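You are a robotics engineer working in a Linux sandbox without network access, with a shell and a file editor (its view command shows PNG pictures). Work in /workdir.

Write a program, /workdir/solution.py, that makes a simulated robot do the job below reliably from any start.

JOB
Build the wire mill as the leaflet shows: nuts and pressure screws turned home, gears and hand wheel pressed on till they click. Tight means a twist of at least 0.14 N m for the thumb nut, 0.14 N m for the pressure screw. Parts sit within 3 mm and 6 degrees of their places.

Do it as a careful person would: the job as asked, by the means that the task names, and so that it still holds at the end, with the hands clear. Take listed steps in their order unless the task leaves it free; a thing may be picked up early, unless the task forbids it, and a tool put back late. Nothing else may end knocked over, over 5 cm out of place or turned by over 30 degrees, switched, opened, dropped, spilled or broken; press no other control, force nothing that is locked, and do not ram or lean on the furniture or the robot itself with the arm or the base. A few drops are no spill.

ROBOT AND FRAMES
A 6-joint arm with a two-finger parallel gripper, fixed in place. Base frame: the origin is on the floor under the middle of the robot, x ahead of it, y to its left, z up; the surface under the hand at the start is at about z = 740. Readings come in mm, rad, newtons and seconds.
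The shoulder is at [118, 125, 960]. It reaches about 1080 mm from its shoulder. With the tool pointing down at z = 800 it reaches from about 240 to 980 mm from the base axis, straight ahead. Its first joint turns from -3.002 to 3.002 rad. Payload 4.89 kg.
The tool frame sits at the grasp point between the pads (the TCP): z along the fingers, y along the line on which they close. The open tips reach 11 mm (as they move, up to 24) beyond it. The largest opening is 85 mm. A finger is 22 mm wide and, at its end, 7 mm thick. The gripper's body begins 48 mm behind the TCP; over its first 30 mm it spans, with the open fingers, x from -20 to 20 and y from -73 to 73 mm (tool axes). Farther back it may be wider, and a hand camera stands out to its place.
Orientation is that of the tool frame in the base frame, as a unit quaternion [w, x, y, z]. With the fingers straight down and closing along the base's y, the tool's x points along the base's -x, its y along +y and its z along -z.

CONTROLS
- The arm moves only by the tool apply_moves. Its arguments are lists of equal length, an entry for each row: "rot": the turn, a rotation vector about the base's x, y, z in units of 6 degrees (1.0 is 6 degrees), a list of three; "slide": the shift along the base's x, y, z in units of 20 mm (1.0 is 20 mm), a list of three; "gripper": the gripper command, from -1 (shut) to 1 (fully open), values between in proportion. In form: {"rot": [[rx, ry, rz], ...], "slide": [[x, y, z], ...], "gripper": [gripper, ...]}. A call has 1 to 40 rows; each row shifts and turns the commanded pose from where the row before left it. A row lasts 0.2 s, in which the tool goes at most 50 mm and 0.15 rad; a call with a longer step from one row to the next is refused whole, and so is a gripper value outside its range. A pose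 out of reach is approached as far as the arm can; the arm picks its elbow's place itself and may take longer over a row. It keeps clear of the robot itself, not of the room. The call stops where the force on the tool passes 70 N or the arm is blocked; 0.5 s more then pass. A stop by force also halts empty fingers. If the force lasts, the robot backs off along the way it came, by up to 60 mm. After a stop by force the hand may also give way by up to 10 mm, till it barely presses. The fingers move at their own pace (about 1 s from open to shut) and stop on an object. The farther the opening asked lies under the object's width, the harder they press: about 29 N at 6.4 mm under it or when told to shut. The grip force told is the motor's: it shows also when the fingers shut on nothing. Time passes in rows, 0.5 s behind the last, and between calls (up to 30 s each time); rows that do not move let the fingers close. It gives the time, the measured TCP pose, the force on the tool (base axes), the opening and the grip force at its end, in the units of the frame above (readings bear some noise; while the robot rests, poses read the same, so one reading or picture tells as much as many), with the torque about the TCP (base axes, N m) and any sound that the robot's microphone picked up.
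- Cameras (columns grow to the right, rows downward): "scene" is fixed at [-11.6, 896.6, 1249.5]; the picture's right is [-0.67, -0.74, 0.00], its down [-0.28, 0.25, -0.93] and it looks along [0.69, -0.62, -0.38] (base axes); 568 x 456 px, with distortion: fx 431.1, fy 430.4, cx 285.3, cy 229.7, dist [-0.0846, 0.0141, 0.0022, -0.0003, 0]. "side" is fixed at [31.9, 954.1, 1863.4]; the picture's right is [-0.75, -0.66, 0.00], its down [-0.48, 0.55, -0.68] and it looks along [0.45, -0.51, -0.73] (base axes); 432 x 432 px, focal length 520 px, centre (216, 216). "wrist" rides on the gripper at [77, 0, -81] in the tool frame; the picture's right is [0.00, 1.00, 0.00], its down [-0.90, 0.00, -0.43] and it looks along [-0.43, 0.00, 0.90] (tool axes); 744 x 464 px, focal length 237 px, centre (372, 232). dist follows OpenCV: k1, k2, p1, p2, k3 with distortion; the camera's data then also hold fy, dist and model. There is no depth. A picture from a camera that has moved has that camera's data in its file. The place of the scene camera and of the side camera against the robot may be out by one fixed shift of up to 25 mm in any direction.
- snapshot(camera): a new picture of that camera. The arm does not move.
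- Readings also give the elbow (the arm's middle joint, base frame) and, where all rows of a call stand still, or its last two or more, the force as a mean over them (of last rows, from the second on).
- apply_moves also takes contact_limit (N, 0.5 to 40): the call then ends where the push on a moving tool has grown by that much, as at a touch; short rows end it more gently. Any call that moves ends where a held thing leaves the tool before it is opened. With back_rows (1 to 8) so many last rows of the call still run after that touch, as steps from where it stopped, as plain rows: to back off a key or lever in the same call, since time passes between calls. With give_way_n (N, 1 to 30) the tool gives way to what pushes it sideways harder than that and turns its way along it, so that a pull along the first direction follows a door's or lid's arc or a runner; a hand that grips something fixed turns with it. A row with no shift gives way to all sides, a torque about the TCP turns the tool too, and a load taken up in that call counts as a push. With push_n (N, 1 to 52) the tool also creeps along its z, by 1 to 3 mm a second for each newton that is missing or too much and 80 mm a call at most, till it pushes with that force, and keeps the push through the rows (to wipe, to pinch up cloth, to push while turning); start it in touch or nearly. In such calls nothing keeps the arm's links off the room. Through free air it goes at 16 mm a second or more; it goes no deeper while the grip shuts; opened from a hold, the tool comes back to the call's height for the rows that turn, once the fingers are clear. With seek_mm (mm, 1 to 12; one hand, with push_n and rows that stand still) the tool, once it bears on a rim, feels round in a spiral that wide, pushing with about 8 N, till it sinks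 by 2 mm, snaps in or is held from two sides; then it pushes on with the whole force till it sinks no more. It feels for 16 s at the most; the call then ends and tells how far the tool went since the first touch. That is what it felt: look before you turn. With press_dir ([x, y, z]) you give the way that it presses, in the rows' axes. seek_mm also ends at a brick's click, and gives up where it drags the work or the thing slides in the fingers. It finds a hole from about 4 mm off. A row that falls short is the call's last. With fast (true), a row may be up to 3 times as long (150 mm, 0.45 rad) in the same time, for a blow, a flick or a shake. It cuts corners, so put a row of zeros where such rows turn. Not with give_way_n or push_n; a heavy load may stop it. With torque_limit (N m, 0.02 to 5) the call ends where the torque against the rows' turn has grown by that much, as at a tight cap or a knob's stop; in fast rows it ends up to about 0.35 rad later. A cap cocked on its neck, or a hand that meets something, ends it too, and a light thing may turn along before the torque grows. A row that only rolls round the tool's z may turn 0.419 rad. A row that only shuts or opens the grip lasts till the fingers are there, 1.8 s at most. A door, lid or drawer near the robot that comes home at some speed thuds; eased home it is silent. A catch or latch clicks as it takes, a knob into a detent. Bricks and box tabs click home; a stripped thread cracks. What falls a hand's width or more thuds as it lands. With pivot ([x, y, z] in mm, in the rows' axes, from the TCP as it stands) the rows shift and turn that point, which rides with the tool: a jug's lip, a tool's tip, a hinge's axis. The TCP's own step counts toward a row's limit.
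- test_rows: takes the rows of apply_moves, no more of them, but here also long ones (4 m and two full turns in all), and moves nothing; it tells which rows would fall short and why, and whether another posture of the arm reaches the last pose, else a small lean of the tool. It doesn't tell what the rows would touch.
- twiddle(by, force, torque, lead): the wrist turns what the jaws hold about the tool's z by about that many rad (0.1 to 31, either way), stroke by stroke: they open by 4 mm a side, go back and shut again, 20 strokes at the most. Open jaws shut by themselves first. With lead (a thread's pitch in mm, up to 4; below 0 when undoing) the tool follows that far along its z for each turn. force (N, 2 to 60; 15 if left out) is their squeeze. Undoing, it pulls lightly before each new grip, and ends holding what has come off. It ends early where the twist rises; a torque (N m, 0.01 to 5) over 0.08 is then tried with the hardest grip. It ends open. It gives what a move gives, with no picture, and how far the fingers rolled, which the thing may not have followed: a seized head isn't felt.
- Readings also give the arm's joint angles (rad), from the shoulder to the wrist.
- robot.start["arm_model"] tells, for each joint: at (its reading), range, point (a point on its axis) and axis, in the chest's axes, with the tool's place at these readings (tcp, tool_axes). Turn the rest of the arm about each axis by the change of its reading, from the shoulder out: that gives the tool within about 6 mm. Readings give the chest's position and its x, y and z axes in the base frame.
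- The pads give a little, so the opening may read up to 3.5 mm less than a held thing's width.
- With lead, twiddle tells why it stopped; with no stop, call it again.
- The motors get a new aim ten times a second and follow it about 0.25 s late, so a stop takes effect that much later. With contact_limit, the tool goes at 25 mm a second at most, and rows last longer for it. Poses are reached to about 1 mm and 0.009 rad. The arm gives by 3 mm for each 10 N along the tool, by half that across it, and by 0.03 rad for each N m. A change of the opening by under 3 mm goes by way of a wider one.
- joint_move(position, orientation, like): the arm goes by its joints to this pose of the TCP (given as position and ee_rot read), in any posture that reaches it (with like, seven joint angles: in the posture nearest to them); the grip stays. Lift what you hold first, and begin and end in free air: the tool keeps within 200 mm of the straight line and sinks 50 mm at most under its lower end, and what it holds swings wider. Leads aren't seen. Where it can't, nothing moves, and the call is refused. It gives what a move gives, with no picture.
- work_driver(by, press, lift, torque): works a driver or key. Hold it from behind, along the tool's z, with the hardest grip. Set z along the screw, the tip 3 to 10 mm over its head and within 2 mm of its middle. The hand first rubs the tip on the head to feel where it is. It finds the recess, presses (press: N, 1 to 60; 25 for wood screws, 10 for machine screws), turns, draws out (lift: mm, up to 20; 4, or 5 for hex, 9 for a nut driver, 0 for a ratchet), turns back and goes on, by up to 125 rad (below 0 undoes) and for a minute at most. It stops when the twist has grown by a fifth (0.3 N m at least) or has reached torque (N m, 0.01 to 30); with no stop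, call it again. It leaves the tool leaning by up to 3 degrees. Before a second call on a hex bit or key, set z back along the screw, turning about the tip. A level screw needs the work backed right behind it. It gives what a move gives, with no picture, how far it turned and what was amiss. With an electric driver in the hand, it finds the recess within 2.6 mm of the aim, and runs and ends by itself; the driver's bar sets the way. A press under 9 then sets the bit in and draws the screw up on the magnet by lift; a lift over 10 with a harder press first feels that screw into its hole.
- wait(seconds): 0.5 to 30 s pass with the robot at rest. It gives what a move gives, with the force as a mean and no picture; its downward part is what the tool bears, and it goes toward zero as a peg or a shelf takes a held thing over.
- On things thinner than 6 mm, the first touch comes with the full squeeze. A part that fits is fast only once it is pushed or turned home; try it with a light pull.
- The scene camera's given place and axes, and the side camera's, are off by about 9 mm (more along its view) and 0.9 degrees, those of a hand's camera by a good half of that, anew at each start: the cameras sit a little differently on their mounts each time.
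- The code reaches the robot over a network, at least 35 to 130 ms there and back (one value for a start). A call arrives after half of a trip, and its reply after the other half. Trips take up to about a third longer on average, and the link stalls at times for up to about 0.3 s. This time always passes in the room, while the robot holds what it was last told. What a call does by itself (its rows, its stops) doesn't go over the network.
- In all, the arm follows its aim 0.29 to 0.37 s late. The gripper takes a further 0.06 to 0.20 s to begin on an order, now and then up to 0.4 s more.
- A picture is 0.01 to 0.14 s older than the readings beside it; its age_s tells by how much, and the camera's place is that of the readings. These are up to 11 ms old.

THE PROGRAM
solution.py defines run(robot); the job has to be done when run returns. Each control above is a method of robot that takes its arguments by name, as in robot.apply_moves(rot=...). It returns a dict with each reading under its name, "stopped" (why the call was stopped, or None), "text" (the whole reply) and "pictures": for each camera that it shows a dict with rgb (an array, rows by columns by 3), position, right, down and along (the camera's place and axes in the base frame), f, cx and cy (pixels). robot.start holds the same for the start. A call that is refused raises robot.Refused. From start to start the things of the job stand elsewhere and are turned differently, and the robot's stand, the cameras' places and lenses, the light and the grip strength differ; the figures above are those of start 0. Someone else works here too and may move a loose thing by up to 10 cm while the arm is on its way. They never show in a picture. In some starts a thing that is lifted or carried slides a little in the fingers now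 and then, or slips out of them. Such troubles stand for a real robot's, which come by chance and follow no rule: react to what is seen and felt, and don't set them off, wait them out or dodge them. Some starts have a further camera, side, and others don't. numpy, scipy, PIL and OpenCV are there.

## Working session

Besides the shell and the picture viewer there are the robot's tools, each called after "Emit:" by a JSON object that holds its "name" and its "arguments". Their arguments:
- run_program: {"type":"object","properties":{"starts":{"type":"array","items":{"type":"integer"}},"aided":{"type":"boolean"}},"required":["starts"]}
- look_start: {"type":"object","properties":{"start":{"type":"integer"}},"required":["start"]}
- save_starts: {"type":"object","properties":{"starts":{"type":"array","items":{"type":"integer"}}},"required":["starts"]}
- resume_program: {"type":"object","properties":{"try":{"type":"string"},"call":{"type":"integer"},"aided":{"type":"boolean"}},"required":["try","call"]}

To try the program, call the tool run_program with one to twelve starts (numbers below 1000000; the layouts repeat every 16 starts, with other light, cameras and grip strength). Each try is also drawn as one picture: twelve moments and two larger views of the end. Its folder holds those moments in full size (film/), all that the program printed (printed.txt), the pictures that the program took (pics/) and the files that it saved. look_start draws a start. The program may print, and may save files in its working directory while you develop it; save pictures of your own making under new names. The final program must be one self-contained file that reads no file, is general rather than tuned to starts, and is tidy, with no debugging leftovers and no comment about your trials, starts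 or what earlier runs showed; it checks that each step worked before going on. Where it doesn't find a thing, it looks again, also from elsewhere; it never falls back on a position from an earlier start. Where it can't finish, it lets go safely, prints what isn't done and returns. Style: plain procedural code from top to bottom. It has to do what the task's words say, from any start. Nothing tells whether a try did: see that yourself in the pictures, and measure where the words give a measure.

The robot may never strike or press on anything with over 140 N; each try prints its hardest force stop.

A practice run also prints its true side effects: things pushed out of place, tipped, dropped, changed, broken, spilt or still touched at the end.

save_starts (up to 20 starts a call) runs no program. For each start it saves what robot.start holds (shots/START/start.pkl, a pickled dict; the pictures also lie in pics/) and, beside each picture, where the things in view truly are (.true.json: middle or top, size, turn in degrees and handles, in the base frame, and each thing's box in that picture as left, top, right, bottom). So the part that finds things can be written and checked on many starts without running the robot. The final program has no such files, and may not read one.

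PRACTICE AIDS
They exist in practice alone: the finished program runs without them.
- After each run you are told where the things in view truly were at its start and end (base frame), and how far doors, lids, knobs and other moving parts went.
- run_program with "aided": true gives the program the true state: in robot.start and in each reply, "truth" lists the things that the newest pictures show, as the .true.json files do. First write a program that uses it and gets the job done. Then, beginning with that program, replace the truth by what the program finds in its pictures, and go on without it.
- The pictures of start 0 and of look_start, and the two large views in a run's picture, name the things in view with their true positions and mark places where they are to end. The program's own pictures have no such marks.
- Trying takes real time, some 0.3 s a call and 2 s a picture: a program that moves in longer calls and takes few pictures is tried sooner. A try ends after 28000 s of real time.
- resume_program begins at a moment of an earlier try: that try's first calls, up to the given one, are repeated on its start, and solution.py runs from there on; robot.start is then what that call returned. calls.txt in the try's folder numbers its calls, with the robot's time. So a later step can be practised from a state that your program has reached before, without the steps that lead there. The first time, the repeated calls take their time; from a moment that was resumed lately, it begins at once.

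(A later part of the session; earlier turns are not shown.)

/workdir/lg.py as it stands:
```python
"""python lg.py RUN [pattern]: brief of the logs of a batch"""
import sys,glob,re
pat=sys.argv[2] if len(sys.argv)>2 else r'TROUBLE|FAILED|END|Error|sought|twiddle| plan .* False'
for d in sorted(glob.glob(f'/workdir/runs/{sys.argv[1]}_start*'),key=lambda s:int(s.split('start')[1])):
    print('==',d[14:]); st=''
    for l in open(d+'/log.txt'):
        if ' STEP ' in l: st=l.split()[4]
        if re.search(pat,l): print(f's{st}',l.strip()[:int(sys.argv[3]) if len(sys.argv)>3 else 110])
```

Emit:
{"name": "run_program", "arguments": {"starts": [23,27,28,29,32,33,34,35,36,37,38,39], "aided": true}}

```text
start 23: the program ran to its end; ended at 1130 s after 583 calls; force stops 0; side effects: none; picture: runs/017_start23/film.png
truly, at the start (base frame, mm): bronze bearing middle [1071.0, 93.0, 756.0], turned 120.0 degrees; bronze bearing middle [655.0, -386.0, 760.0], turned 135.0 degrees; red spring block middle [936.0, -153.0, 768.0], turned 106.0 degrees; red spring block middle [746.0, -142.0, 768.0], turned 40.0 degrees; black pressure block middle [706.0, -62.0, 763.0], turned -157.0 degrees; black pressure block middle [424.0, -290.0, 751.0], turned 131.0 degrees; grooved roll middle [907.0, 93.0, 772.0], turned -45.0 degrees; plain roll middle [964.0, 51.0, 772.0], turned -45.0 degrees; top plate middle [1023.0, -15.0, 777.0], turned 66.0 degrees; brass pinion middle [650.0, -103.0, 771.0], turned -107.0 degrees; black steel gear middle [520.0, -287.0, 767.0], turned -45.0 degrees; white nylon gear middle [478.0, -330.0, 767.0], turned -45.0 degrees; hand wheel middle [616.0, -314.0, 788.0], turned 135.0 degrees; thumb nut middle [782.0, -349.0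, 759.0], turned -42.0 degrees; pressure screw middle [698.0, -448.0, 775.0], turned 55.0 degrees; thumb nut middle [748.0, 30.0, 751.0], turned 68.0 degrees
truly, at the end (base frame, mm): bronze bearing middle [858.0, -162.0, 794.0], turned 45.0 degrees; bronze bearing middle [798.0, -221.0, 794.0], turned -135.0 degrees; red spring block middle [858.0, -162.0, 819.0], turned 45.0 degrees; red spring block middle [798.0, -221.0, 819.0], turned 45.0 degrees; black pressure block middle [858.0, -162.0, 847.0], turned -135.0 degrees; black pressure block middle [798.0, -221.0, 847.0], turned 45.0 degrees; grooved roll middle [816.0, -204.0, 803.0], turned -45.0 degrees; plain roll middle [823.0, -196.0, 836.0], turned -45.0 degrees; top plate middle [828.0, -191.0, 888.0], turned 45.0 degrees; brass pinion middle [828.0, -191.0, 914.0], turned -135.0 degrees; black steel gear middle [785.0, -235.0, 803.0], turned -45.0 degrees; white nylon gear middle [784.0, -235.0, 836.0], turned -45.0 degrees; hand wheel middle [761.0, -258.0, 803.0], turned 134.0 degrees; thumb nut middle [873.0, -177.0, 880.0], turned -48.0 degrees; pressure screw middle [858.0, -162.0, 882.0], turned 57.0 degrees; thumb nut middle [783.0, -206.0, 880.0], turned -20.0 degrees

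start 27: the program ran to its end; ended at 1041 s after 518 calls; force stops 0; side effects: none; picture: runs/017_start27/film.png
truly, at the start (base frame, mm): bronze bearing middle [565.0, 338.0, 756.0], turned 145.0 degrees; bronze bearing middle [868.0, 392.0, 760.0], turned 15.0 degrees; red spring block middle [857.0, 462.0, 768.0], turned 62.0 degrees; red spring block middle [860.0, 339.0, 768.0], turned -176.0 degrees; black pressure block middle [569.0, 444.0, 761.0], turned 129.0 degrees; black pressure block middle [765.0, 465.0, 763.0], turned 43.0 degrees; grooved roll middle [626.0, 607.0, 772.0], turned 0.0 degrees; plain roll middle [696.0, 618.0, 772.0], turned 0.0 degrees; top plate middle [837.0, 667.0, 777.0], turned 134.0 degrees; brass pinion middle [667.0, -72.0, 759.0], turned -177.0 degrees; black steel gear middle [621.0, 65.0, 767.0], turned 0.0 degrees; white nylon gear middle [621.0, 5.0, 767.0], turned 0.0 degrees; hand wheel middle [708.0, 113.0, 788.0], turned 180.0 degrees; thumb nut middle [679.0, 314.0, 759.0], turned 41.0 degrees; pressure screw middle [764.0, 236.0, 775.0], turned 119.0 degrees; thumb nut middle [620.0, 341.0, 759.0], turned -68.0 degrees
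truly, at the end (base frame, mm): bronze bearing middle [771.0, 393.0, 794.0], turned 90.0 degrees; bronze bearing middle [771.0, 308.0, 794.0], turned 90.0 degrees; red spring block middle [771.0, 308.0, 819.0], turned 90.0 degrees; red spring block middle [771.0, 393.0, 819.0], turned -90.0 degrees; black pressure block middle [771.0, 308.0, 847.0], turned 90.0 degrees; black pressure block middle [771.0, 392.0, 847.0], turned 90.0 degrees; grooved roll middle [771.0, 333.0, 803.0], turned 0.0 degrees; plain roll middle [771.0, 344.0, 836.0], turned 0.0 degrees; top plate middle [771.0, 350.0, 888.0], turned 90.0 degrees; brass pinion middle [771.0, 350.0, 914.0], turned -90.0 degrees; black steel gear middle [772.0, 289.0, 803.0], turned 0.0 degrees; white nylon gear middle [771.0, 289.0, 836.0], turned 0.0 degrees; hand wheel middle [772.0, 255.0, 803.0], turned 180.0 degrees; thumb nut middle [750.0, 308.0, 880.0], turned 38.0 degrees; pressure screw middle [771.0, 392.0, 882.0], turned 127.0 degrees; thumb nut middle [792.0, 392.0, 880.0], turned -77.0 degrees

start 28: the program ran to its end; ended at 1083 s after 516 calls; force stops 0; side effects: none; picture: runs/017_start28/film.png
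truly, at the start (base frame, mm): bronze bearing middle [1087.0, -112.0, 754.0], turned -165.0 degrees; bronze bearing middle [816.0, 97.0, 754.0], turned -70.0 degrees; red spring block middle [825.0, -13.0, 768.0], turned -59.0 degrees; red spring block middle [504.0, -210.0, 756.0], turned 60.0 degrees; black pressure block middle [950.0, -48.0, 763.0], turned 98.0 degrees; black pressure block middle [887.0, -273.0, 763.0], turned 9.0 degrees; grooved roll middle [907.0, 93.0, 772.0], turned -45.0 degrees; plain roll middle [964.0, 51.0, 772.0], turned -45.0 degrees; top plate middle [1071.0, -23.0, 777.0], turned -129.0 degrees; brass pinion middle [488.0, -437.0, 759.0], turned 98.0 degrees; black steel gear middle [520.0, -287.0, 767.0], turned -45.0 degrees; white nylon gear middle [478.0, -330.0, 767.0], turned -45.0 degrees; hand wheel middle [616.0, -314.0, 788.0], turned 135.0 degrees; thumb nut middle [799.0, -89.0, 759.0], turned -86.0 degrees; pressure screw middle [439.0, -281.0, 763.0], turned 143.0 degrees; thumb nut middle [855.0, -64.0, 759.0], turned 98.0 degrees
truly, at the end (base frame, mm): bronze bearing middle [798.0, -221.0, 794.0], turned -135.0 degrees; bronze bearing middle [858.0, -161.0, 794.0], turned -135.0 degrees; red spring block middle [858.0, -161.0, 819.0], turned -135.0 degrees; red spring block middle [798.0, -221.0, 819.0], turned 45.0 degrees; black pressure block middle [858.0, -161.0, 847.0], turned 44.0 degrees; black pressure block middle [798.0, -220.0, 847.0], turned 44.0 degrees; grooved roll middle [816.0, -203.0, 803.0], turned -45.0 degrees; plain roll middle [823.0, -196.0, 836.0], turned -45.0 degrees; top plate middle [829.0, -191.0, 888.0], turned -136.0 degrees; brass pinion middle [829.0, -191.0, 914.0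], turned 46.0 degrees; black steel gear middle [784.0, -235.0, 803.0], turned -45.0 degrees; white nylon gear middle [784.0, -234.0, 836.0], turned -45.0 degrees; hand wheel middle [761.0, -258.0, 803.0], turned 135.0 degrees; thumb nut middle [783.0, -205.0, 880.0], turned -92.0 degrees; pressure screw middle [799.0, -220.0, 882.0], turned 172.0 degrees; thumb nut middle [872.0, -177.0, 880.0], turned 93.0 degrees

start 29: the program ran to its end; ended at 1003 s after 481 calls; force stops 0; side effects: none; picture: runs/017_start29/film.png
truly, at the start (base frame, mm): bronze bearing middle [594.0, 761.0, 760.0], turned -4.0 degrees; bronze bearing middle [399.0, 560.0, 748.0], turned -133.0 degrees; red spring block middle [389.0, 745.0, 756.0], turned -1.0 degrees; red spring block middle [584.0, 272.0, 768.0], turned 161.0 degrees; black pressure block middle [485.0, 249.0, 763.0], turned -20.0 degrees; black pressure block middle [713.0, 267.0, 763.0], turned -149.0 degrees; grooved roll middle [476.0, 707.0, 772.0], turned 0.0 degrees; plain roll middle [546.0, 718.0, 772.0], turned 0.0 degrees; top plate middle [717.0, 746.0, 777.0], turned -159.0 degrees; brass pinion middle [432.0, 265.0, 771.0], turned 160.0 degrees; black steel gear middle [471.0, 165.0, 767.0], turned 0.0 degrees; white nylon gear middle [471.0, 105.0, 767.0], turned 0.0 degrees; hand wheel middle [558.0, 214.0, 788.0], turned 180.0 degrees; thumb nut middle [400.0, 444.0, 747.0], turned 141.0 degrees; pressure screw middle [767.0, 79.0, 763.0], turned 115.0 degrees; thumb nut middle [662.0, 659.0, 759.0], turned -139.0 degrees
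truly, at the end (base frame, mm): bronze bearing middle [621.0, 408.0, 794.0], turned 90.0 degrees; bronze bearing middle [622.0, 493.0, 794.0], turned -90.0 degrees; red spring block middle [621.0, 409.0, 819.0], turned -90.0 degrees; red spring block middle [621.0, 493.0, 819.0], turned 90.0 degrees; black pressure block middle [621.0, 408.0, 847.0], turned -90.0 degrees; black pressure block middle [621.0, 493.0, 847.0], turned -90.0 degrees; grooved roll middle [621.0, 433.0, 803.0], turned 0.0 degrees; plain roll middle [621.0, 444.0, 836.0], turned 0.0 degrees; top plate middle [621.0, 450.0, 888.0], turned -90.0 degrees; brass pinion middle [621.0, 450.0, 914.0], turned 89.0 degrees; black steel gear middle [621.0, 389.0, 803.0], turned 0.0 degrees; white nylon gear middle [621.0, 389.0, 836.0], turned 0.0 degrees; hand wheel middle [621.0, 356.0, 803.0], turned 180.0 degrees; thumb nut middle [643.0, 492.0, 880.0], turned 134.0 degrees; pressure screw middle [621.0, 492.0, 882.0], turned 127.0 degrees; thumb nut middle [600.0, 408.0, 880.0], turned -139.0 degrees

start 32: the program ran to its end; ended at 1051 s after 519 calls; force stops 0; side effects: none; picture: runs/017_start32/film.png
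truly, at the start (base frame, mm): bronze bearing middle [564.0, 223.0, 756.0], turned 124.0 degrees; bronze bearing middle [883.0, 219.0, 757.0], turned -81.0 degrees; red spring block middle [688.0, 196.0, 768.0], turned -138.0 degrees; red spring block middle [784.0, -50.0, 756.0], turned -91.0 degrees; black pressure block middle [745.0, 216.0, 763.0], turned -60.0 degrees; black pressure block middle [890.0, 93.0, 758.0], turned 96.0 degrees; grooved roll middle [626.0, 607.0, 772.0], turned 0.0 degrees; plain roll middle [696.0, 618.0, 772.0], turned 0.0 degrees; top plate middle [833.0, 680.0, 777.0], turned 131.0 degrees; brass pinion middle [599.0, -51.0, 759.0], turned -137.0 degrees; black steel gear middle [621.0, 65.0, 767.0], turned 0.0 degrees; white nylon gear middle [621.0, 5.0, 767.0], turned 0.0 degrees; hand wheel middle [708.0, 113.0, 788.0], turned 180.0 degrees; thumb nut middle [677.0, 423.0, 759.0], turned 119.0 degrees; pressure screw middle [854.0, 153.0, 775.0], turned 122.0 degrees; thumb nut middle [563.0, 359.0, 751.0], turned -90.0 degrees
truly, at the end (base frame, mm): bronze bearing middle [770.0, 392.0, 794.0], turned 90.0 degrees; bronze bearing middle [770.0, 308.0, 794.0], turned -90.0 degrees; red spring block middle [770.0, 392.0, 819.0], turned -90.0 degrees; red spring block middle [770.0, 307.0, 819.0], turned -90.0 degrees; black pressure block middle [771.0, 392.0, 847.0], turned -90.0 degrees; black pressure block middle [770.0, 307.0, 847.0], turned 90.0 degrees; grooved roll middle [770.0, 332.0, 803.0], turned 0.0 degrees; plain roll middle [770.0, 343.0, 836.0], turned 0.0 degrees; top plate middle [771.0, 350.0, 888.0], turned 90.0 degrees; brass pinion middle [771.0, 350.0, 914.0], turned -90.0 degrees; black steel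 gear middle [770.0, 288.0, 803.0], turned 0.0 degrees; white nylon gear middle [770.0, 288.0, 836.0], turned 0.0 degrees; hand wheel middle [770.0, 255.0, 803.0], turned 179.0 degrees; thumb nut middle [792.0, 391.0, 880.0], turned 118.0 degrees; pressure screw middle [771.0, 392.0, 882.0], turned 128.0 degrees; thumb nut middle [749.0, 307.0, 880.0], turned 163.0 degrees

start 33: the program ran to its end; ended at 972 s after 486 calls; force stops 0; side effects: none; picture: runs/017_start33/film.png
truly, at the start (base frame, mm): bronze bearing middle [628.0, 355.0, 760.0], turned -127.0 degrees; bronze bearing middle [521.0, 416.0, 759.0], turned 116.0 degrees; red spring block middle [500.0, 239.0, 756.0], turned 124.0 degrees; red spring block middle [778.0, 251.0, 768.0], turned 115.0 degrees; black pressure block middle [600.0, 297.0, 763.0], turned -11.0 degrees; black pressure block middle [661.0, 243.0, 763.0], turned 76.0 degrees; grooved roll middle [576.0, 657.0, 772.0], turned 0.0 degrees; plain roll middle [646.0, 667.0, 772.0], turned 0.0 degrees; top plate middle [745.0, 710.0, 777.0], turned -126.0 degrees; brass pinion middle [722.0, 52.0, 771.0], turned -32.0 degrees; black steel gear middle [571.0, 115.0, 767.0], turned 0.0 degrees; white nylon gear middle [571.0, 55.0, 767.0], turned 0.0 degrees; hand wheel middle [658.0, 163.0, 788.0], turned 180.0 degrees; thumb nut middle [498.0, 627.0, 747.0], turned 60.0 degrees; pressure screw middle [817.0, 153.0, 775.0], turned 99.0 degrees; thumb nut middle [806.0, 340.0, 759.0], turned 82.0 degrees
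truly, at the end (base frame, mm): bronze bearing middle [721.0, 442.0, 794.0], turned -90.0 degrees; bronze bearing middle [721.0, 358.0, 794.0], turned 90.0 degrees; red spring block middle [721.0, 442.0, 819.0], turned 90.0 degrees; red spring block middle [721.0, 358.0, 819.0], turned 90.0 degrees; black pressure block middle [721.0, 442.0, 847.0], turned -90.0 degrees; black pressure block middle [721.0, 358.0, 847.0], turned 90.0 degrees; grooved roll middle [721.0, 383.0, 803.0], turned 0.0 degrees; plain roll middle [721.0, 394.0, 836.0], turned 0.0 degrees; top plate middle [721.0, 400.0, 888.0], turned -90.0 degrees; brass pinion middle [721.0, 400.0, 914.0], turned -90.0 degrees; black steel gear middle [721.0, 339.0, 803.0], turned 0.0 degrees; white nylon gear middle [721.0, 339.0, 836.0], turned 0.0 degrees; hand wheel middle [721.0, 305.0, 803.0], turned 179.0 degrees; thumb nut middle [742.0, 442.0, 880.0], turned 44.0 degrees; pressure screw middle [721.0, 358.0, 882.0], turned 104.0 degrees; thumb nut middle [700.0, 358.0, 880.0], turned 74.0 degrees

start 34: the program ran to its end; ended at 999 s after 487 calls; force stops 0; side effects: none; picture: runs/017_start34/film.png
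truly, at the start (base frame, mm): bronze bearing middle [451.0, 511.0, 748.0], turned -162.0 degrees; bronze bearing middle [735.0, 176.0, 760.0], turned -74.0 degrees; red spring block middle [598.0, 199.0, 768.0], turned -125.0 degrees; red spring block middle [686.0, -72.0, 756.0], turned 177.0 degrees; black pressure block middle [455.0, 79.0, 751.0], turned -36.0 degrees; black pressure block middle [657.0, 246.0, 763.0], turned -56.0 degrees; grooved roll middle [526.0, 607.0, 772.0], turned 0.0 degrees; plain roll middle [596.0, 618.0, 772.0], turned 0.0 degrees; top plate middle [733.0, 615.0, 777.0], turned -131.0 degrees; brass pinion middle [493.0, 201.0, 771.0], turned 169.0 degrees; black steel gear middle [521.0, 65.0, 767.0], turned 0.0 degrees; white nylon gear middle [521.0, 5.0, 767.0], turned 0.0 degrees; hand wheel middle [608.0, 114.0, 788.0], turned 180.0 degrees; thumb nut middle [584.0, 402.0, 759.0], turned -114.0 degrees; pressure screw middle [763.0, 4.0, 775.0], turned -53.0 degrees; thumb nut middle [735.0, 509.0, 759.0], turned 71.0 degrees
truly, at the end (base frame, mm): bronze bearing middle [671.0, 308.0, 794.0], turned 90.0 degrees; bronze bearing middle [671.0, 393.0, 794.0], turned -90.0 degrees; red spring block middle [671.0, 309.0, 819.0], turned -90.0 degrees; red spring block middle [671.0, 393.0, 819.0], turned 90.0 degrees; black pressure block middle [671.0, 308.0, 847.0], turned -90.0 degrees; black pressure block middle [671.0, 393.0, 847.0], turned -90.0 degrees; grooved roll middle [671.0, 333.0, 803.0], turned 0.0 degrees; plain roll middle [671.0, 344.0, 836.0], turned 0.0 degrees; top plate middle [670.0, 350.0, 888.0], turned -90.0 degrees; brass pinion middle [671.0, 351.0, 914.0], turned 90.0 degrees; black steel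 gear middle [671.0, 289.0, 802.0], turned 0.0 degrees; white nylon gear middle [671.0, 289.0, 836.0], turned 0.0 degrees; hand wheel middle [671.0, 255.0, 803.0], turned 180.0 degrees; thumb nut middle [650.0, 308.0, 880.0], turned -116.0 degrees; pressure screw middle [670.0, 308.0, 882.0], turned -49.0 degrees; thumb nut middle [692.0, 392.0, 880.0], turned 65.0 degrees

start 35: the program ran to its end; ended at 1095 s after 531 calls; force stops 0; side effects: none; picture: runs/017_start35/film.png
truly, at the start (base frame, mm): bronze bearing middle [502.0, 501.0, 748.0], turned 131.0 degrees; bronze bearing middle [502.0, 452.0, 748.0], turned -99.0 degrees; red spring block middle [757.0, 567.0, 768.0], turned -121.0 degrees; red spring block middle [729.0, 166.0, 768.0], turned 80.0 degrees; black pressure block middle [509.0, 283.0, 758.0], turned 79.0 degrees; black pressure block middle [543.0, 145.0, 763.0], turned 154.0 degrees; grooved roll middle [576.0, 607.0, 772.0], turned 0.0 degrees; plain roll middle [646.0, 618.0, 772.0], turned 0.0 degrees; top plate middle [772.0, 702.0, 777.0], turned 57.0 degrees; brass pinion middle [819.0, -49.0, 759.0], turned 102.0 degrees; black steel gear middle [571.0, 65.0, 767.0], turned 0.0 degrees; white nylon gear middle [571.0, 5.0, 767.0], turned 0.0 degrees; hand wheel middle [658.0, 114.0, 788.0], turned 180.0 degrees; thumb nut middle [504.0, 399.0, 747.0], turned 177.0 degrees; pressure screw middle [613.0, 350.0, 775.0], turned 49.0 degrees; thumb nut middle [655.0, 227.0, 759.0], turned -12.0 degrees
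truly, at the end (base frame, mm): bronze bearing middle [722.0, 309.0, 794.0], turned 90.0 degrees; bronze bearing middle [722.0, 393.0, 794.0], turned -90.0 degrees; red spring block middle [722.0, 393.0, 819.0], turned -90.0 degrees; red spring block middle [721.0, 309.0, 819.0], turned 90.0 degrees; black pressure block middle [721.0, 309.0, 847.0], turned 90.0 degrees; black pressure block middle [722.0, 393.0, 847.0], turned 90.0 degrees; grooved roll middle [722.0, 333.0, 803.0], turned 0.0 degrees; plain roll middle [721.0, 344.0, 836.0], turned 0.0 degrees; top plate middle [721.0, 351.0, 888.0], turned 90.0 degrees; brass pinion middle [721.0, 351.0, 914.0], turned 90.0 degrees; black steel gear middle [722.0, 289.0, 803.0], turned 0.0 degrees; white nylon gear middle [721.0, 289.0, 836.0], turned 0.0 degrees; hand wheel middle [722.0, 256.0, 803.0], turned 180.0 degrees; thumb nut middle [700.0, 309.0, 880.0], turned 168.0 degrees; pressure screw middle [721.0, 393.0, 882.0], turned -8.0 degrees; thumb nut middle [743.0, 392.0, 880.0], turned -20.0 degrees

start 36: the program ran to its end; ended at 1128 s after 578 calls; force stops 0; side effects: none; picture: runs/017_start36/film.png
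truly, at the start (base frame, mm): bronze bearing middle [563.0, 632.0, 756.0], turned 117.0 degrees; bronze bearing middle [566.0, 295.0, 756.0], turned 97.0 degrees; red spring block middle [556.0, 336.0, 762.0], turned -90.0 degrees; red spring block middle [542.0, 377.0, 751.0], turned -166.0 degrees; black pressure block middle [633.0, 413.0, 763.0], turned 100.0 degrees; black pressure block middle [621.0, -54.0, 751.0], turned -47.0 degrees; grooved roll middle [626.0, 607.0, 772.0], turned 0.0 degrees; plain roll middle [696.0, 617.0, 772.0], turned 0.0 degrees; top plate middle [785.0, 602.0, 777.0], turned -64.0 degrees; brass pinion middle [706.0, -82.0, 753.0], turned -45.0 degrees; black steel gear middle [621.0, 65.0, 767.0], turned 0.0 degrees; white nylon gear middle [621.0, 5.0, 767.0], turned 0.0 degrees; hand wheel middle [708.0, 113.0, 788.0], turned 180.0 degrees; thumb nut middle [710.0, 486.0, 759.0], turned -37.0 degrees; pressure screw middle [851.0, 88.0, 775.0], turned -108.0 degrees; thumb nut middle [682.0, 346.0, 759.0], turned -14.0 degrees
truly, at the end (base frame, mm): bronze bearing middle [770.0, 307.0, 794.0], turned 90.0 degrees; bronze bearing middle [770.0, 392.0, 794.0], turned 90.0 degrees; red spring block middle [770.0, 392.0, 819.0], turned -90.0 degrees; red spring block middle [770.0, 307.0, 819.0], turned 90.0 degrees; black pressure block middle [770.0, 392.0, 847.0], turned 90.0 degrees; black pressure block middle [770.0, 308.0, 847.0], turned -90.0 degrees; grooved roll middle [770.0, 333.0, 803.0], turned 0.0 degrees; plain roll middle [770.0, 343.0, 836.0], turned 0.0 degrees; top plate middle [771.0, 349.0, 888.0], turned -90.0 degrees; brass pinion middle [771.0, 350.0, 914.0], turned 90.0 degrees; black steel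 gear middle [770.0, 288.0, 803.0], turned 0.0 degrees; white nylon gear middle [771.0, 288.0, 836.0], turned 0.0 degrees; hand wheel middle [770.0, 255.0, 803.0], turned 179.0 degrees; thumb nut middle [792.0, 392.0, 880.0], turned -52.0 degrees; pressure screw middle [771.0, 307.0, 882.0], turned -104.0 degrees; thumb nut middle [750.0, 308.0, 880.0], turned -19.0 degrees

start 37: the program ran to its end; ended at 1466 s after 718 calls; force stops 0; side effects: none; picture: runs/017_start37/film.png
truly, at the start (base frame, mm): bronze bearing middle [586.0, 327.0, 760.0], turned 64.0 degrees; bronze bearing middle [505.0, 458.0, 760.0], turned -9.0 degrees; red spring block middle [402.0, 647.0, 756.0], turned -89.0 degrees; red spring block middle [389.0, 473.0, 751.0], turned 148.0 degrees; black pressure block middle [417.0, 231.0, 758.0], turned 63.0 degrees; black pressure block middle [407.0, 84.0, 757.0], turned -106.0 degrees; grooved roll middle [476.0, 707.0, 772.0], turned 0.0 degrees; plain roll middle [546.0, 717.0, 772.0], turned 0.0 degrees; top plate middle [706.0, 744.0, 777.0], turned 132.0 degrees; brass pinion middle [509.0, 278.0, 771.0], turned -109.0 degrees; black steel gear middle [471.0, 165.0, 767.0], turned 0.0 degrees; white nylon gear middle [471.0, 105.0, 767.0], turned 0.0 degrees; hand wheel middle [558.0, 213.0, 788.0], turned 180.0 degrees; thumb nut middle [655.0, 568.0, 759.0], turned -4.0 degrees; pressure screw middle [591.0, 96.0, 775.0], turned -113.0 degrees; thumb nut middle [530.0, 528.0, 759.0], turned -85.0 degrees
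truly, at the end (base frame, mm): bronze bearing middle [621.0, 408.0, 794.0], turned 90.0 degrees; bronze bearing middle [621.0, 493.0, 794.0], turned -90.0 degrees; red spring block middle [621.0, 493.0, 819.0], turned -90.0 degrees; red spring block middle [621.0, 408.0, 819.0], turned 90.0 degrees; black pressure block middle [621.0, 493.0, 847.0], turned 90.0 degrees; black pressure block middle [621.0, 409.0, 847.0], turned -90.0 degrees; grooved roll middle [621.0, 433.0, 803.0], turned 0.0 degrees; plain roll middle [621.0, 443.0, 836.0], turned 0.0 degrees; top plate middle [621.0, 451.0, 888.0], turned 90.0 degrees; brass pinion middle [621.0, 451.0, 914.0], turned -91.0 degrees; black steel gear middle [621.0, 389.0, 803.0], turned 0.0 degrees; white nylon gear middle [621.0, 389.0, 836.0], turned 0.0 degrees; hand wheel middle [621.0, 355.0, 803.0], turned 179.0 degrees; thumb nut middle [642.0, 492.0, 880.0], turned -8.0 degrees; pressure screw middle [638.0, 414.0, 896.0], turned 115.0 degrees; thumb nut middle [600.0, 408.0, 880.0], turned -90.0 degrees
F pressure screw

start 38: the program ran to its end; ended at 1057 s after 523 calls; force stops 0; side effects: none; picture: runs/017_start38/film.png
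truly, at the start (base frame, mm): bronze bearing middle [617.0, 224.0, 760.0], turned -127.0 degrees; bronze bearing middle [454.0, 530.0, 748.0], turned -123.0 degrees; red spring block middle [438.0, 233.0, 751.0], turned 92.0 degrees; red spring block middle [703.0, 191.0, 768.0], turned -2.0 degrees; black pressure block middle [737.0, 525.0, 763.0], turned -106.0 degrees; black pressure block middle [443.0, 165.0, 751.0], turned 37.0 degrees; grooved roll middle [526.0, 607.0, 772.0], turned 0.0 degrees; plain roll middle [596.0, 618.0, 772.0], turned 0.0 degrees; top plate middle [741.0, 692.0, 777.0], turned -3.0 degrees; brass pinion middle [613.0, -22.0, 771.0], turned 55.0 degrees; black steel gear middle [521.0, 65.0, 767.0], turned 0.0 degrees; white nylon gear middle [521.0, 5.0, 767.0], turned 0.0 degrees; hand wheel middle [608.0, 114.0, 788.0], turned 180.0 degrees; thumb nut middle [663.0, 563.0, 759.0], turned -131.0 degrees; pressure screw middle [710.0, -82.0, 763.0], turned -116.0 degrees; thumb nut middle [584.0, 523.0, 759.0], turned 60.0 degrees
truly, at the end (base frame, mm): bronze bearing middle [671.0, 308.0, 794.0], turned -90.0 degrees; bronze bearing middle [671.0, 393.0, 794.0], turned -90.0 degrees; red spring block middle [672.0, 309.0, 819.0], turned 90.0 degrees; red spring block middle [671.0, 393.0, 819.0], turned -90.0 degrees; black pressure block middle [671.0, 393.0, 847.0], turned -90.0 degrees; black pressure block middle [671.0, 309.0, 847.0], turned -90.0 degrees; grooved roll middle [671.0, 333.0, 803.0], turned 0.0 degrees; plain roll middle [671.0, 344.0, 836.0], turned 0.0 degrees; top plate middle [671.0, 351.0, 888.0], turned -90.0 degrees; brass pinion middle [671.0, 351.0, 914.0], turned 90.0 degrees; black steel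 gear middle [672.0, 289.0, 803.0], turned 0.0 degrees; white nylon gear middle [672.0, 289.0, 836.0], turned 0.0 degrees; hand wheel middle [672.0, 255.0, 803.0], turned 180.0 degrees; thumb nut middle [650.0, 308.0, 880.0], turned -135.0 degrees; pressure screw middle [671.0, 309.0, 882.0], turned -112.0 degrees; thumb nut middle [692.0, 392.0, 880.0], turned 48.0 degrees

start 39: the program ran to its end; ended at 1122 s after 560 calls; force stops 0; side effects: none; picture: runs/017_start39/film.png
truly, at the start (base frame, mm): bronze bearing middle [1071.0, 93.0, 756.0], turned 120.0 degrees; bronze bearing middle [655.0, -386.0, 760.0], turned 135.0 degrees; red spring block middle [936.0, -153.0, 768.0], turned 106.0 degrees; red spring block middle [746.0, -142.0, 768.0], turned 40.0 degrees; black pressure block middle [706.0, -62.0, 763.0], turned -157.0 degrees; black pressure block middle [424.0, -290.0, 751.0], turned 131.0 degrees; grooved roll middle [907.0, 92.0, 772.0], turned -45.0 degrees; plain roll middle [964.0, 50.0, 772.0], turned -45.0 degrees; top plate middle [1023.0, -15.0, 777.0], turned 66.0 degrees; brass pinion middle [650.0, -103.0, 771.0], turned -107.0 degrees; black steel gear middle [520.0, -287.0, 767.0], turned -45.0 degrees; white nylon gear middle [478.0, -330.0, 767.0], turned -45.0 degrees; hand wheel middle [616.0, -314.0, 788.0], turned 135.0 degrees; thumb nut middle [782.0, -349.0, 759.0], turned -42.0 degrees; pressure screw middle [698.0, -448.0, 775.0], turned 55.0 degrees; thumb nut middle [748.0, 30.0, 751.0], turned 68.0 degrees
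truly, at the end (base frame, mm): bronze bearing middle [858.0, -162.0, 794.0], turned 45.0 degrees; bronze bearing middle [799.0, -222.0, 794.0], turned -135.0 degrees; red spring block middle [798.0, -222.0, 819.0], turned 45.0 degrees; red spring block middle [859.0, -162.0, 819.0], turned 45.0 degrees; black pressure block middle [859.0, -162.0, 847.0], turned -135.0 degrees; black pressure block middle [798.0, -222.0, 847.0], turned 45.0 degrees; grooved roll middle [816.0, -204.0, 803.0], turned -45.0 degrees; plain roll middle [823.0, -198.0, 836.0], turned -45.0 degrees; top plate middle [828.0, -192.0, 888.0], turned 45.0 degrees; brass pinion middle [828.0, -191.0, 914.0], turned -135.0 degrees; black steel gear middle [785.0, -236.0, 803.0], turned -45.0 degrees; white nylon gear middle [784.0, -236.0, 836.0], turned -45.0 degrees; hand wheel middle [762.0, -259.0, 803.0], turned 135.0 degrees; thumb nut middle [873.0, -177.0, 880.0], turned -49.0 degrees; pressure screw middle [799.0, -221.0, 882.0], turned 61.0 degrees; thumb nut middle [784.0, -207.0, 880.0], turned -21.0 degrees
```

```bash
cd /workdir; python lg.py 017 'TROUBLE|FAILED|Error|bumped|CRASH' 130; grep -n -A200 'STEP 14' runs/017_start37/log.txt | grep -v -e stroke | cut -c1-190 | head -120
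```

```text
== 017_start23
s15 955.4 #497 p73 TROUBLE the pressure screw does not go into its place
== 017_start27
== 017_start28
s1 116.9 #57 p19 TROUBLE the arm did not get through: stopped in row 1: the arm was blocked (forearm on something outside); the comma
== 017_start29
== 017_start32
== 017_start33
== 017_start34
== 017_start35
s3 188.4 #104 p30 TROUBLE the red block slipped out of the fingers
s14 742.8 #377 p64 TROUBLE the pressure screw slipped out of the fingers
== 017_start36
s0 85.2 #40 p17 TROUBLE the bearing slipped out of the fingers
s6 370.9 #205 p43 TROUBLE the fingers missed the black block
== 017_start37
s15 908.8 #444 p65 TROUBLE the pressure screw slipped out of the fingers
s15 935.5 #462 p69 TROUBLE the pressure screw slipped out of the fingers
s15 998.7 #499 p77 TROUBLE the pressure screw does not turn home
s15 1240.9 #620 p116 TROUBLE the pressure screw does not turn home
s15 1438.7 #699 p147 TROUBLE the pressure screw does not turn home
s15 1438.7 #699 p147 FAILED the pressure screw does not turn home
== 017_start38
== 017_start39
248: 746.9 #376 p61 STEP 14 pressure screw
249-   cpu 86 real 1414
250- 746.9 #376 p61 plan pressure screw True 50 68 0.92 0.00 0.00 0.00 <[88.3,-144.3,40.2] z[-0.0,0.0,1.0] x[1.0,-0.01,0.0]>
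251- 756.9 #378 p62 confirm pressure screw 0.37 [0.37] 2.87 1.01 0.25 False <[88.2,-144.1,40.2] z[-0.0,0.0,1.0] x[1.0,-0.01,0.0]>
252-      err [118.4,210.0,0.4] tilt 0
253- 764.8 #384 p62 gripped pressure screw 50 50.50 [-0.19,-0.6,0.61]
254- 769.1 #387 p63 inhand pressure screw [0.42,0.28,0.28,0.26,0.42] [-0.09,-0.12,-0.41,-0.01,0.03,0.02] True <[-0.5,42.8,173.3] z[0.0,0.0,1.0] x[1.0,-0.0,-0.0]>
255-      err [29.6,396.9,133.5] tilt 0
256- 773.6 #390 p63 entered True -0.31 [2.3,2.5,-2.6]
257- 774.6 #391 p63 deep False -0.31 0.00 [1.6,2.9,-2.0]
276- 889.5 #434 p63 twiddle 0.22 the twist at the wrist rose to the torque asked for
277- 891.4 #436 p64 seated pressure screw 1 [0.37,0.37] 2.98 0.85 [0.08,0.66,-0.01] 0.38
278-      true 
279- 891.4 #436 p64 STEP 15 pressure screw
280-   cpu 96 real 1671
281- 891.4 #436 p64 plan pressure screw True 50 68 0.94 0.00 0.00 0.00 <[-29.8,-354.3,40.2] z[-0.0,0.0,1.0] x[1.0,-0.02,0.0]>
282- 899.1 #438 p65 confirm pressure screw 0.36 [0.37] 2.91 1.00 0.94 False <[-30.4,-353.5,40.2] z[-0.0,0.0,1.0] x[1.0,-0.02,0.0]>
283-      err [-0.19,0.57,0.4] tilt 0
284- 905.3 #442 p65 gripped pressure screw 50 50.50 [0.05,0.4,0.31]
285- 908.8 #444 p65 TROUBLE the pressure screw slipped out of the fingers
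286- 918.6 #452 p68 there pinion 1 2.78 0.82 0.56
287- 918.6 #452 p68 find pressure screw 0.49 0 0.72 <[-3.8,-353.8,25.5] z[0.84,-0.02,0.55] x[-0.54,0.14,0.83]>
288- 918.6 #452 p68 plan pressure screw True 50 68 2.62 0.00 56.79 0.00 <[-3.8,-353.8,25.5] z[0.84,-0.02,0.55] x[0.03,1.0,-0.0]>
289- 924.2 #454 p69 confirm pressure screw 0.31 [0.28] 2.49 0.54 1.75 False <[-2.8,-353.5,25.5] z[0.84,0.0,0.55] x[-0.0,1.0,-0.0]>
290-      err [1.3,0.6,1.3] tilt 58
291- 932.2 #460 p69 gripped pressure screw 50 50.80 [0.21,0.54,-0.62]
292- 935.5 #462 p69 TROUBLE the pressure screw slipped out of the fingers
293- 946.5 #470 p72 there pinion 1 2.89 0.87 0.43
294- 946.5 #470 p72 find pressure screw 0.16 0 0.77 <[26.2,-338.6,23.3] z[-0.79,-0.0,0.62] x[0.61,-0.16,0.78]>
295- 946.5 #470 p72 find pressure screw 0.16 0 0.51 <[26.2,-338.6,23.3] z[-0.79,-0.0,0.62] x[0.61,-0.16,0.78]>
296- 946.5 #470 p72 find pressure screw 0.16 0 0.38 <[26.2,-338.6,23.3] z[-0.79,-0.0,0.62] x[0.61,-0.16,0.78]>
297- 946.5 #470 p72 find pressure screw 0.16 0 0.35 <[26.2,-338.6,23.3] z[-0.79,-0.0,0.62] x[0.61,-0.16,0.78]>
298- 946.5 #470 p72 find pressure screw 0.10 0 0.27 <[-85.9,-217.6,27.0] z[-1.0,0.02,-0.0] x[-0.0,-0.16,0.99]>
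299- 956.2 #476 p75 find pressure screw 0.34 0 0.79 <[25.1,-339.7,25.6] z[-0.82,0.16,0.55] x[0.45,-0.4,0.8]>
300- 956.2 #476 p75 find pressure screw 0.09 1.38 0.34 <[11.4,-340.8,27.1] z[-0.98,0.2,-0.0] x[-0.04,-0.2,0.98]>
301- 956.2 #476 p75 plan pressure screw True 50 68 2.81 0.00 28.88 37.50 <[25.1,-339.7,25.6] z[-0.82,0.16,0.55] x[-0.19,-0.98,0.0]>
302- 963.1 #478 p76 confirm pressure screw 0.21 [0.17] 1.81 0.80 1.06 False <[25.9,-340.2,25.6] z[-0.82,0.17,0.55] x[-0.2,-0.98,0.0]>
303-      err [27.0,-4.9,-17.5] tilt 129
304- 969.6 #482 p76 gripped pressure screw 50 51.30 [-0.24,0.24,0.13]
305- 974.3 #485 p77 inhand pressure screw [0.14,0.16,0.16,0.15,0.16] [0.0,1.3,0.4,0.4,-0.0,-0.1] True <[0.3,-39.8,172.8] z[0.0,-0.0,1.0] x[-0.87,-0.5,-0.0]>
306-      err [1.5,1.3,-32.0] tilt 169
307- 979.3 #489 p77 entered False 0.51 [0.3,0.3,-1.1]
308- 980.2 #490 p77 deep False 0.01 0.00 [-0.3,-0.1,-1.6]
310- 998.7 #499 p77 TROUBLE the pressure screw does not turn home
311-1017.0 #510 p82 seated pressure screw 3 [0.12,0.12] 0.86 0.64 [-0.35,-0.16,0.7] 0.26
312-      true [19.8,-36.1,143.9] tilt 180
313-1017.0 #510 p82 find pressure screw 0.04 0 0.38 <[106.3,-144.2,12.4] z[0.98,0.0,0.21] x[-0.21,0.18,0.96]>
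314-1017.0 #510 p82 find pressure screw 0.05 0 0.36 <[106.9,-145.0,12.3] z[0.97,0.01,0.23] x[-0.23,0.28,0.93]>
315-1017.0 #510 p82 find pressure screw 0.14 0 0.35 <[142.4,103.2,18.0] z[-0.99,0.08,-0.1] x[-0.11,-0.17,0.98]>
316-1017.0 #510 p82 find pressure screw 0.14 0 0.33 <[143.0,108.6,18.3] z[-0.99,0.02,-0.12] x[-0.12,-0.18,0.98]>
317-1017.0 #510 p82 find pressure screw 0.18 0 0.31 <[27.6,-88.1,27.0] z[1.0,0.05,0.0] x[-0.01,0.17,0.98]>
318-1017.0 #510 p82 find pressure screw 0.21 0 0.30 <[149.2,111.4,17.5] z[0.95,-0.03,0.32] x[-0.3,0.28,0.91]>
319-1017.0 #510 p82 find pressure screw 0.11 0 0.29 <[146.9,114.2,13.5] z[0.83,-0.09,0.55] x[-0.51,0.28,0.82]>
320-1017.0 #510 p82 find pressure screw 0.10 0 0.27 <[146.8,16.7,14.6] z[0.95,0.02,0.3] x[-0.3,0.06,0.95]>
321-1017.0 #510 p82 find pressure screw 0.12 0 0.26 <[138.1,103.1,20.8] z[0.86,-0.11,0.5] x[-0.46,0.26,0.85]>
322-1038.7 #516 p85 find pressure screw 0.17 0 0.32 <[140.4,-223.3,9.1] z[-0.71,0.03,-0.7] x[-0.14,-0.99,0.1]>
323-1038.7 #516 p85 find pressure screw 0.12 0 0.28 <[-84.5,-223.7,29.2] z[-0.98,-0.12,0.15] x[0.17,-0.18,0.97]>
324-1038.7 #516 p85 find pressure screw 0.17 0 0.26 <[140.4,-223.3,9.1] z[-0.71,0.03,-0.7] x[-0.14,-0.99,0.1]>
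325-1063.2 #536 p95 there pinion 3 2.73 0.86 0.43
326-1063.2 #536 p95 find pressure screw 0.05 0 0.36 <[240.8,412.8,22.9] z[0.68,0.02,0.74] x[-0.37,0.88,0.31]>
327-1063.2 #536 p95 find pressure screw 0.06 0 0.34 <[241.8,413.1,23.2] z[0.65,0.0,0.76] x[-0.37,0.88,0.31]>
328-1063.2 #536 p95 find pressure screw 0.02 0 0.34 <[256.3,454.7,13.6] z[-0.33,0.77,0.55] x[-0.05,-0.59,0.8]>
329-1063.2 #536 p95 find pressure screw 0.05 0 0.33 <[240.7,412.5,23.5] z[0.67,0.01,0.74] x[-0.31,0.92,0.26]>
330-1063.2 #536 p95 find pressure screw 0.06 0 0.33 <[255.6,445.8,15.0] z[-0.66,0.76,-0.0] x[-0.13,-0.11,0.98]>
331-1063.2 #536 p95 find pressure screw 0.01 0 0.29 <[89.3,-56.2,14.0] z[0.89,0.01,0.45] x[-0.45,0.09,0.89]>
332-1063.2 #536 p95 find pressure screw 0.05 0 0.29 <[-90.3,-214.8,27.0] z[0.09,1.0,0.0] x[-0.18,0.02,0.98]>
333-1063.2 #536 p95 find pressure screw 0.01 0 0.27 <[88.1,-54.5,16.4] z[0.89,0.01,0.45] x[-0.45,0.09,0.89]>
334-1063.2 #536 p95 find pressure screw 0.06 0 0.26 <[84.3,-49.4,23.8] z[0.89,0.01,0.45] x[-0.45,0.09,0.89]>
335-1096.2 #546 p100 find pressure screw 0 0 0.83 None
336-1096.2 #546 p100 find pressure screw 0.58 0 0.75 <[19.8,-36.3,125.6] z[0.0,-0.0,-1.0] x[0.65,-0.76,0.0]>
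337-1096.2 #546 p100 plan pressure screw False 50 60 3.47 0.00 37.31 53.16 <[19.8,-36.3,125.6] z[0.0,-0.0,-1.0] x[0.65,-0.76,0.0]>
338-1104.6 #548 p101 confirm pressure screw 0.42 [0.42] 2.61 1.00 0.34 False <[19.9,-36.0,125.6] z[0.0,-0.0,-1.0] x[0.65,-0.76,0.0]>
339-      err [0.2,0.2,-1.4] tilt 180
340-1110.7 #552 p101 gripped pressure screw 50 51.10 [-0.04,0.01,-0.28]
341-1116.4 #555 p102 inhand pressure screw [0.17,0.34,0.3,0.28,0.0] [-1.2,-0.8,-7.5,-26.6,-1.5,5.3] False <[-122.1,-80.9,38.9] z[0.25,-0.86,0.44] x[0.12,0.48,0.87]>
342-      err [-3.1,2.8,-13.5] tilt 86
343-1123.6 #559 p102 plan pressure screw True 50 60 3.60 0.00 52.50 37.50 <[-120.0,-80.0,27.0] z[0.17,-0.98,0.0] x[0.98,0.17,-0.0]>
344-1128.7 #561 p103 confirm pressure screw 0.00 [0.1] 0.44 0.50 1.61 False <[-118.6,-79.5,27.0] z[0.18,-0.98,0.0] x[0.98,0.18,-0.0]>
345-      err [-5.4,46.2,4.1] tilt 180
346-1137.3 #567 p106 there pinion 2 2.73 0.82 0.83
347-1137.3 #567 p106 find pressure screw 0.50 0 0.86 <[-116.5,-108.6,3.5] z[0.01,0.0,-1.0] x[-0.22,-0.97,-0.0]>
348-1137.3 #567 p106 plan pressure screw False 50 68 2.22 0.00 0.34 0.00 <[-116.5,-108.6,3.5] z[0.01,0.0,-1.0] x[-0.22,-0.97,-0.0]>
349-1142.3 #569 p107 confirm pressure screw 0.30 [0.22] 2.71 0.76 0.70 False <[-116.1,-109.2,3.5] z[0.01,0.0,-1.0] x[-0.23,-0.97,-0.0]>
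350-      err [0.1,-0.1,-2.5] tilt 180
351-1142.3 #569 p107 there pinion 1 2.88 0.94 0.85
352-1148.8 #573 p107 gripped pressure screw 50 50.90 [-0.13,-0.24,-0.18]
353-1153.1 #576 p108 inhand pressure screw [0.44,0.32,0.33,0.3,0.37] [0.25,-0.13,0.71,-0.42,-0.09,-0.19] True <[-109.5,120.7,26.7] z[-0.0,-0.01,-1.0] x[0.29,-0.96,0.01]>
354-      err [0.7,-0.1,-1.3] tilt 180
355-1160.1 #580 p108 plan pressure screw False 50 68 3.26 0.00 37.50 53.17 <[-110.0,120.0,6.4] z[-0.0,0.0,-1.0] x[0.3,-0.95,-0.0]>
356-1166.4 #582 p109 confirm pressure screw 0.45 [0.45] 2.85 0.93 3.53 False <[-113.2,121.4,6.4] z[-0.0,0.0,-1.0] x[0.3,-0.95,-0.0]>
357-      err [-2.0,0.5,0.4] tilt 180
358-1172.7 #586 p109 gripped pressure screw 50 51.10 [0.16,0.41,-0.36]
359-1179.0 #589 p110 inhand pressure screw [0.26,0.31,0.31,0.28,0.3] [0.35,-0.84,-0.24,-0.48,-0.34,-0.14] True <[-110.5,118.9,47.0] z[0.33,-0.94,0.01] x[0.89,0.31,-0.34]>
360-      err [0.1,-0.1,2.9] tilt 90
361-1185.8 #593 p110 plan pressure screw True 50 60 5.11 0.00 58.18 37.50 <[-110.0,120.0,27.0] z[0.34,-0.94,0.0] x[0.94,0.34,-0.0]>
362-1191.4 #595 p111 confirm pressure screw 0.17 [0.18] 1.03 0.32 2.08 False <[-109.2,118.5,27.0] z[0.35,-0.94,0.0] x[0.94,0.35,-0.0]>
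363-      err [0.1,-2.6,2.1] tilt 90
364-1200.9 #601 p114 find pressure screw 0.45 0 0.80 <[-109.6,120.1,27.0] z[0.35,-0.94,0.0] x[0.94,0.35,-0.0]>
365-1200.9 #601 p114 plan pressure screw True 50 60 5.32 0.00 58.18 37.50 <[-109.6,120.1,27.0] z[0.35,-0.94,0.0] x[0.94,0.35,-0.0]>
366-1212.0 #603 p115 confirm pressure screw 0.17 [0.18] 1.21 0.39 2.74 True <[-108.7,118.6,27.0] z[0.38,-0.92,0.0] x[0.92,0.38,-0.0]>
367-      err [0.1,-2.7,2.1] tilt 90
368-1217.9 #607 p115 gripped pressure screw 50 50.90 [0.32,0.06,0.46]
369-1223.8 #610 p116 inhand pressure screw [0.26,0.4,0.34,0.34,0.34] [-0.0,-0.5,-6.5,12.3,-0.5,-4.1] False <[1.0,-42.0,166.8] z[-0.02,-0.21,0.98] x[0.83,-0.55,-0.1]>
370-      err [-0.5,5.7,-2.6] tilt 2
371-1228.5 #613 p116 entered True 0.70 [-0.8,0.5,0.5]
372-1229.4 #614 p116 deep False 0.70 0.00 [0.5,-0.2,-0.3]
374-1240.9 #620 p116 TROUBLE the pressure screw does not turn home
375-1259.1 #631 p121 seated pressure screw 3 [0.12,0.12] 0.82 0.41 [-0.37,-0.24,0.1] 0.55
376-      true 
377-1259.1 #631 p121 find pressure screw 0.09 0 0.70 <[-71.3,-206.0,17.9] z[0.52,0.68,0.52] x[-0.41,-0.33,0.85]>
378-1259.1 #631 p121 find pressure screw 0.09 0 0.64 <[-71.2,-205.8,18.1] z[0.5,0.7,0.51] x[-0.4,-0.33,0.85]>
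379-1259.1 #631 p121 find pressure screw 0.08 0 0.61 <[-71.6,-206.4,17.5] z[0.52,0.68,0.51] x[-0.39,-0.35,0.85]>
380-1259.1 #631 p121 find pressure screw 0.08 0 0.49 <[-71.6,-206.3,17.7] z[0.59,0.62,0.51] x[-0.52,-0.2,0.83]>
381-1259.1 #631 p121 find pressure screw 0.06 0 0.41 <[-71.3,-205.5,18.1] z[0.2,0.77,0.61] x[-0.39,-0.51,0.77]>
382-1259.1 #631 p121 find pressure screw 0.10 0 0.31 <[155.4,123.8,15.0] z[-0.99,0.15,0.0] x[-0.03,-0.17,0.98]>
383-1259.1 #631 p121 find pressure screw 0.09 0 0.30 <[-71.5,-206.0,17.9] z[0.5,0.7,0.52] x[-0.39,-0.35,0.85]>
384-1259.1 #631 p121 find pressure screw 0.18 0 0.30 <[152.1,114.6,22.3] z[-0.99,0.14,-0.05] x[-0.08,-0.16,0.98]>
385-1259.1 #631 p121 find pressure screw 0.09 0 0.27 <[-71.4,-205.9,18.1] z[0.51,0.7,0.5] x[-0.41,-0.32,0.85]>
386-1277.9 #637 p124 find pressure screw 0.07 0 0.25 <[-245.3,74.9,15.0] z[-0.32,0.95,-0.0] x[-0.16,-0.05,0.99]>
387-1302.3 #657 p134 there pinion 3 2.82 0.85 1.59
```

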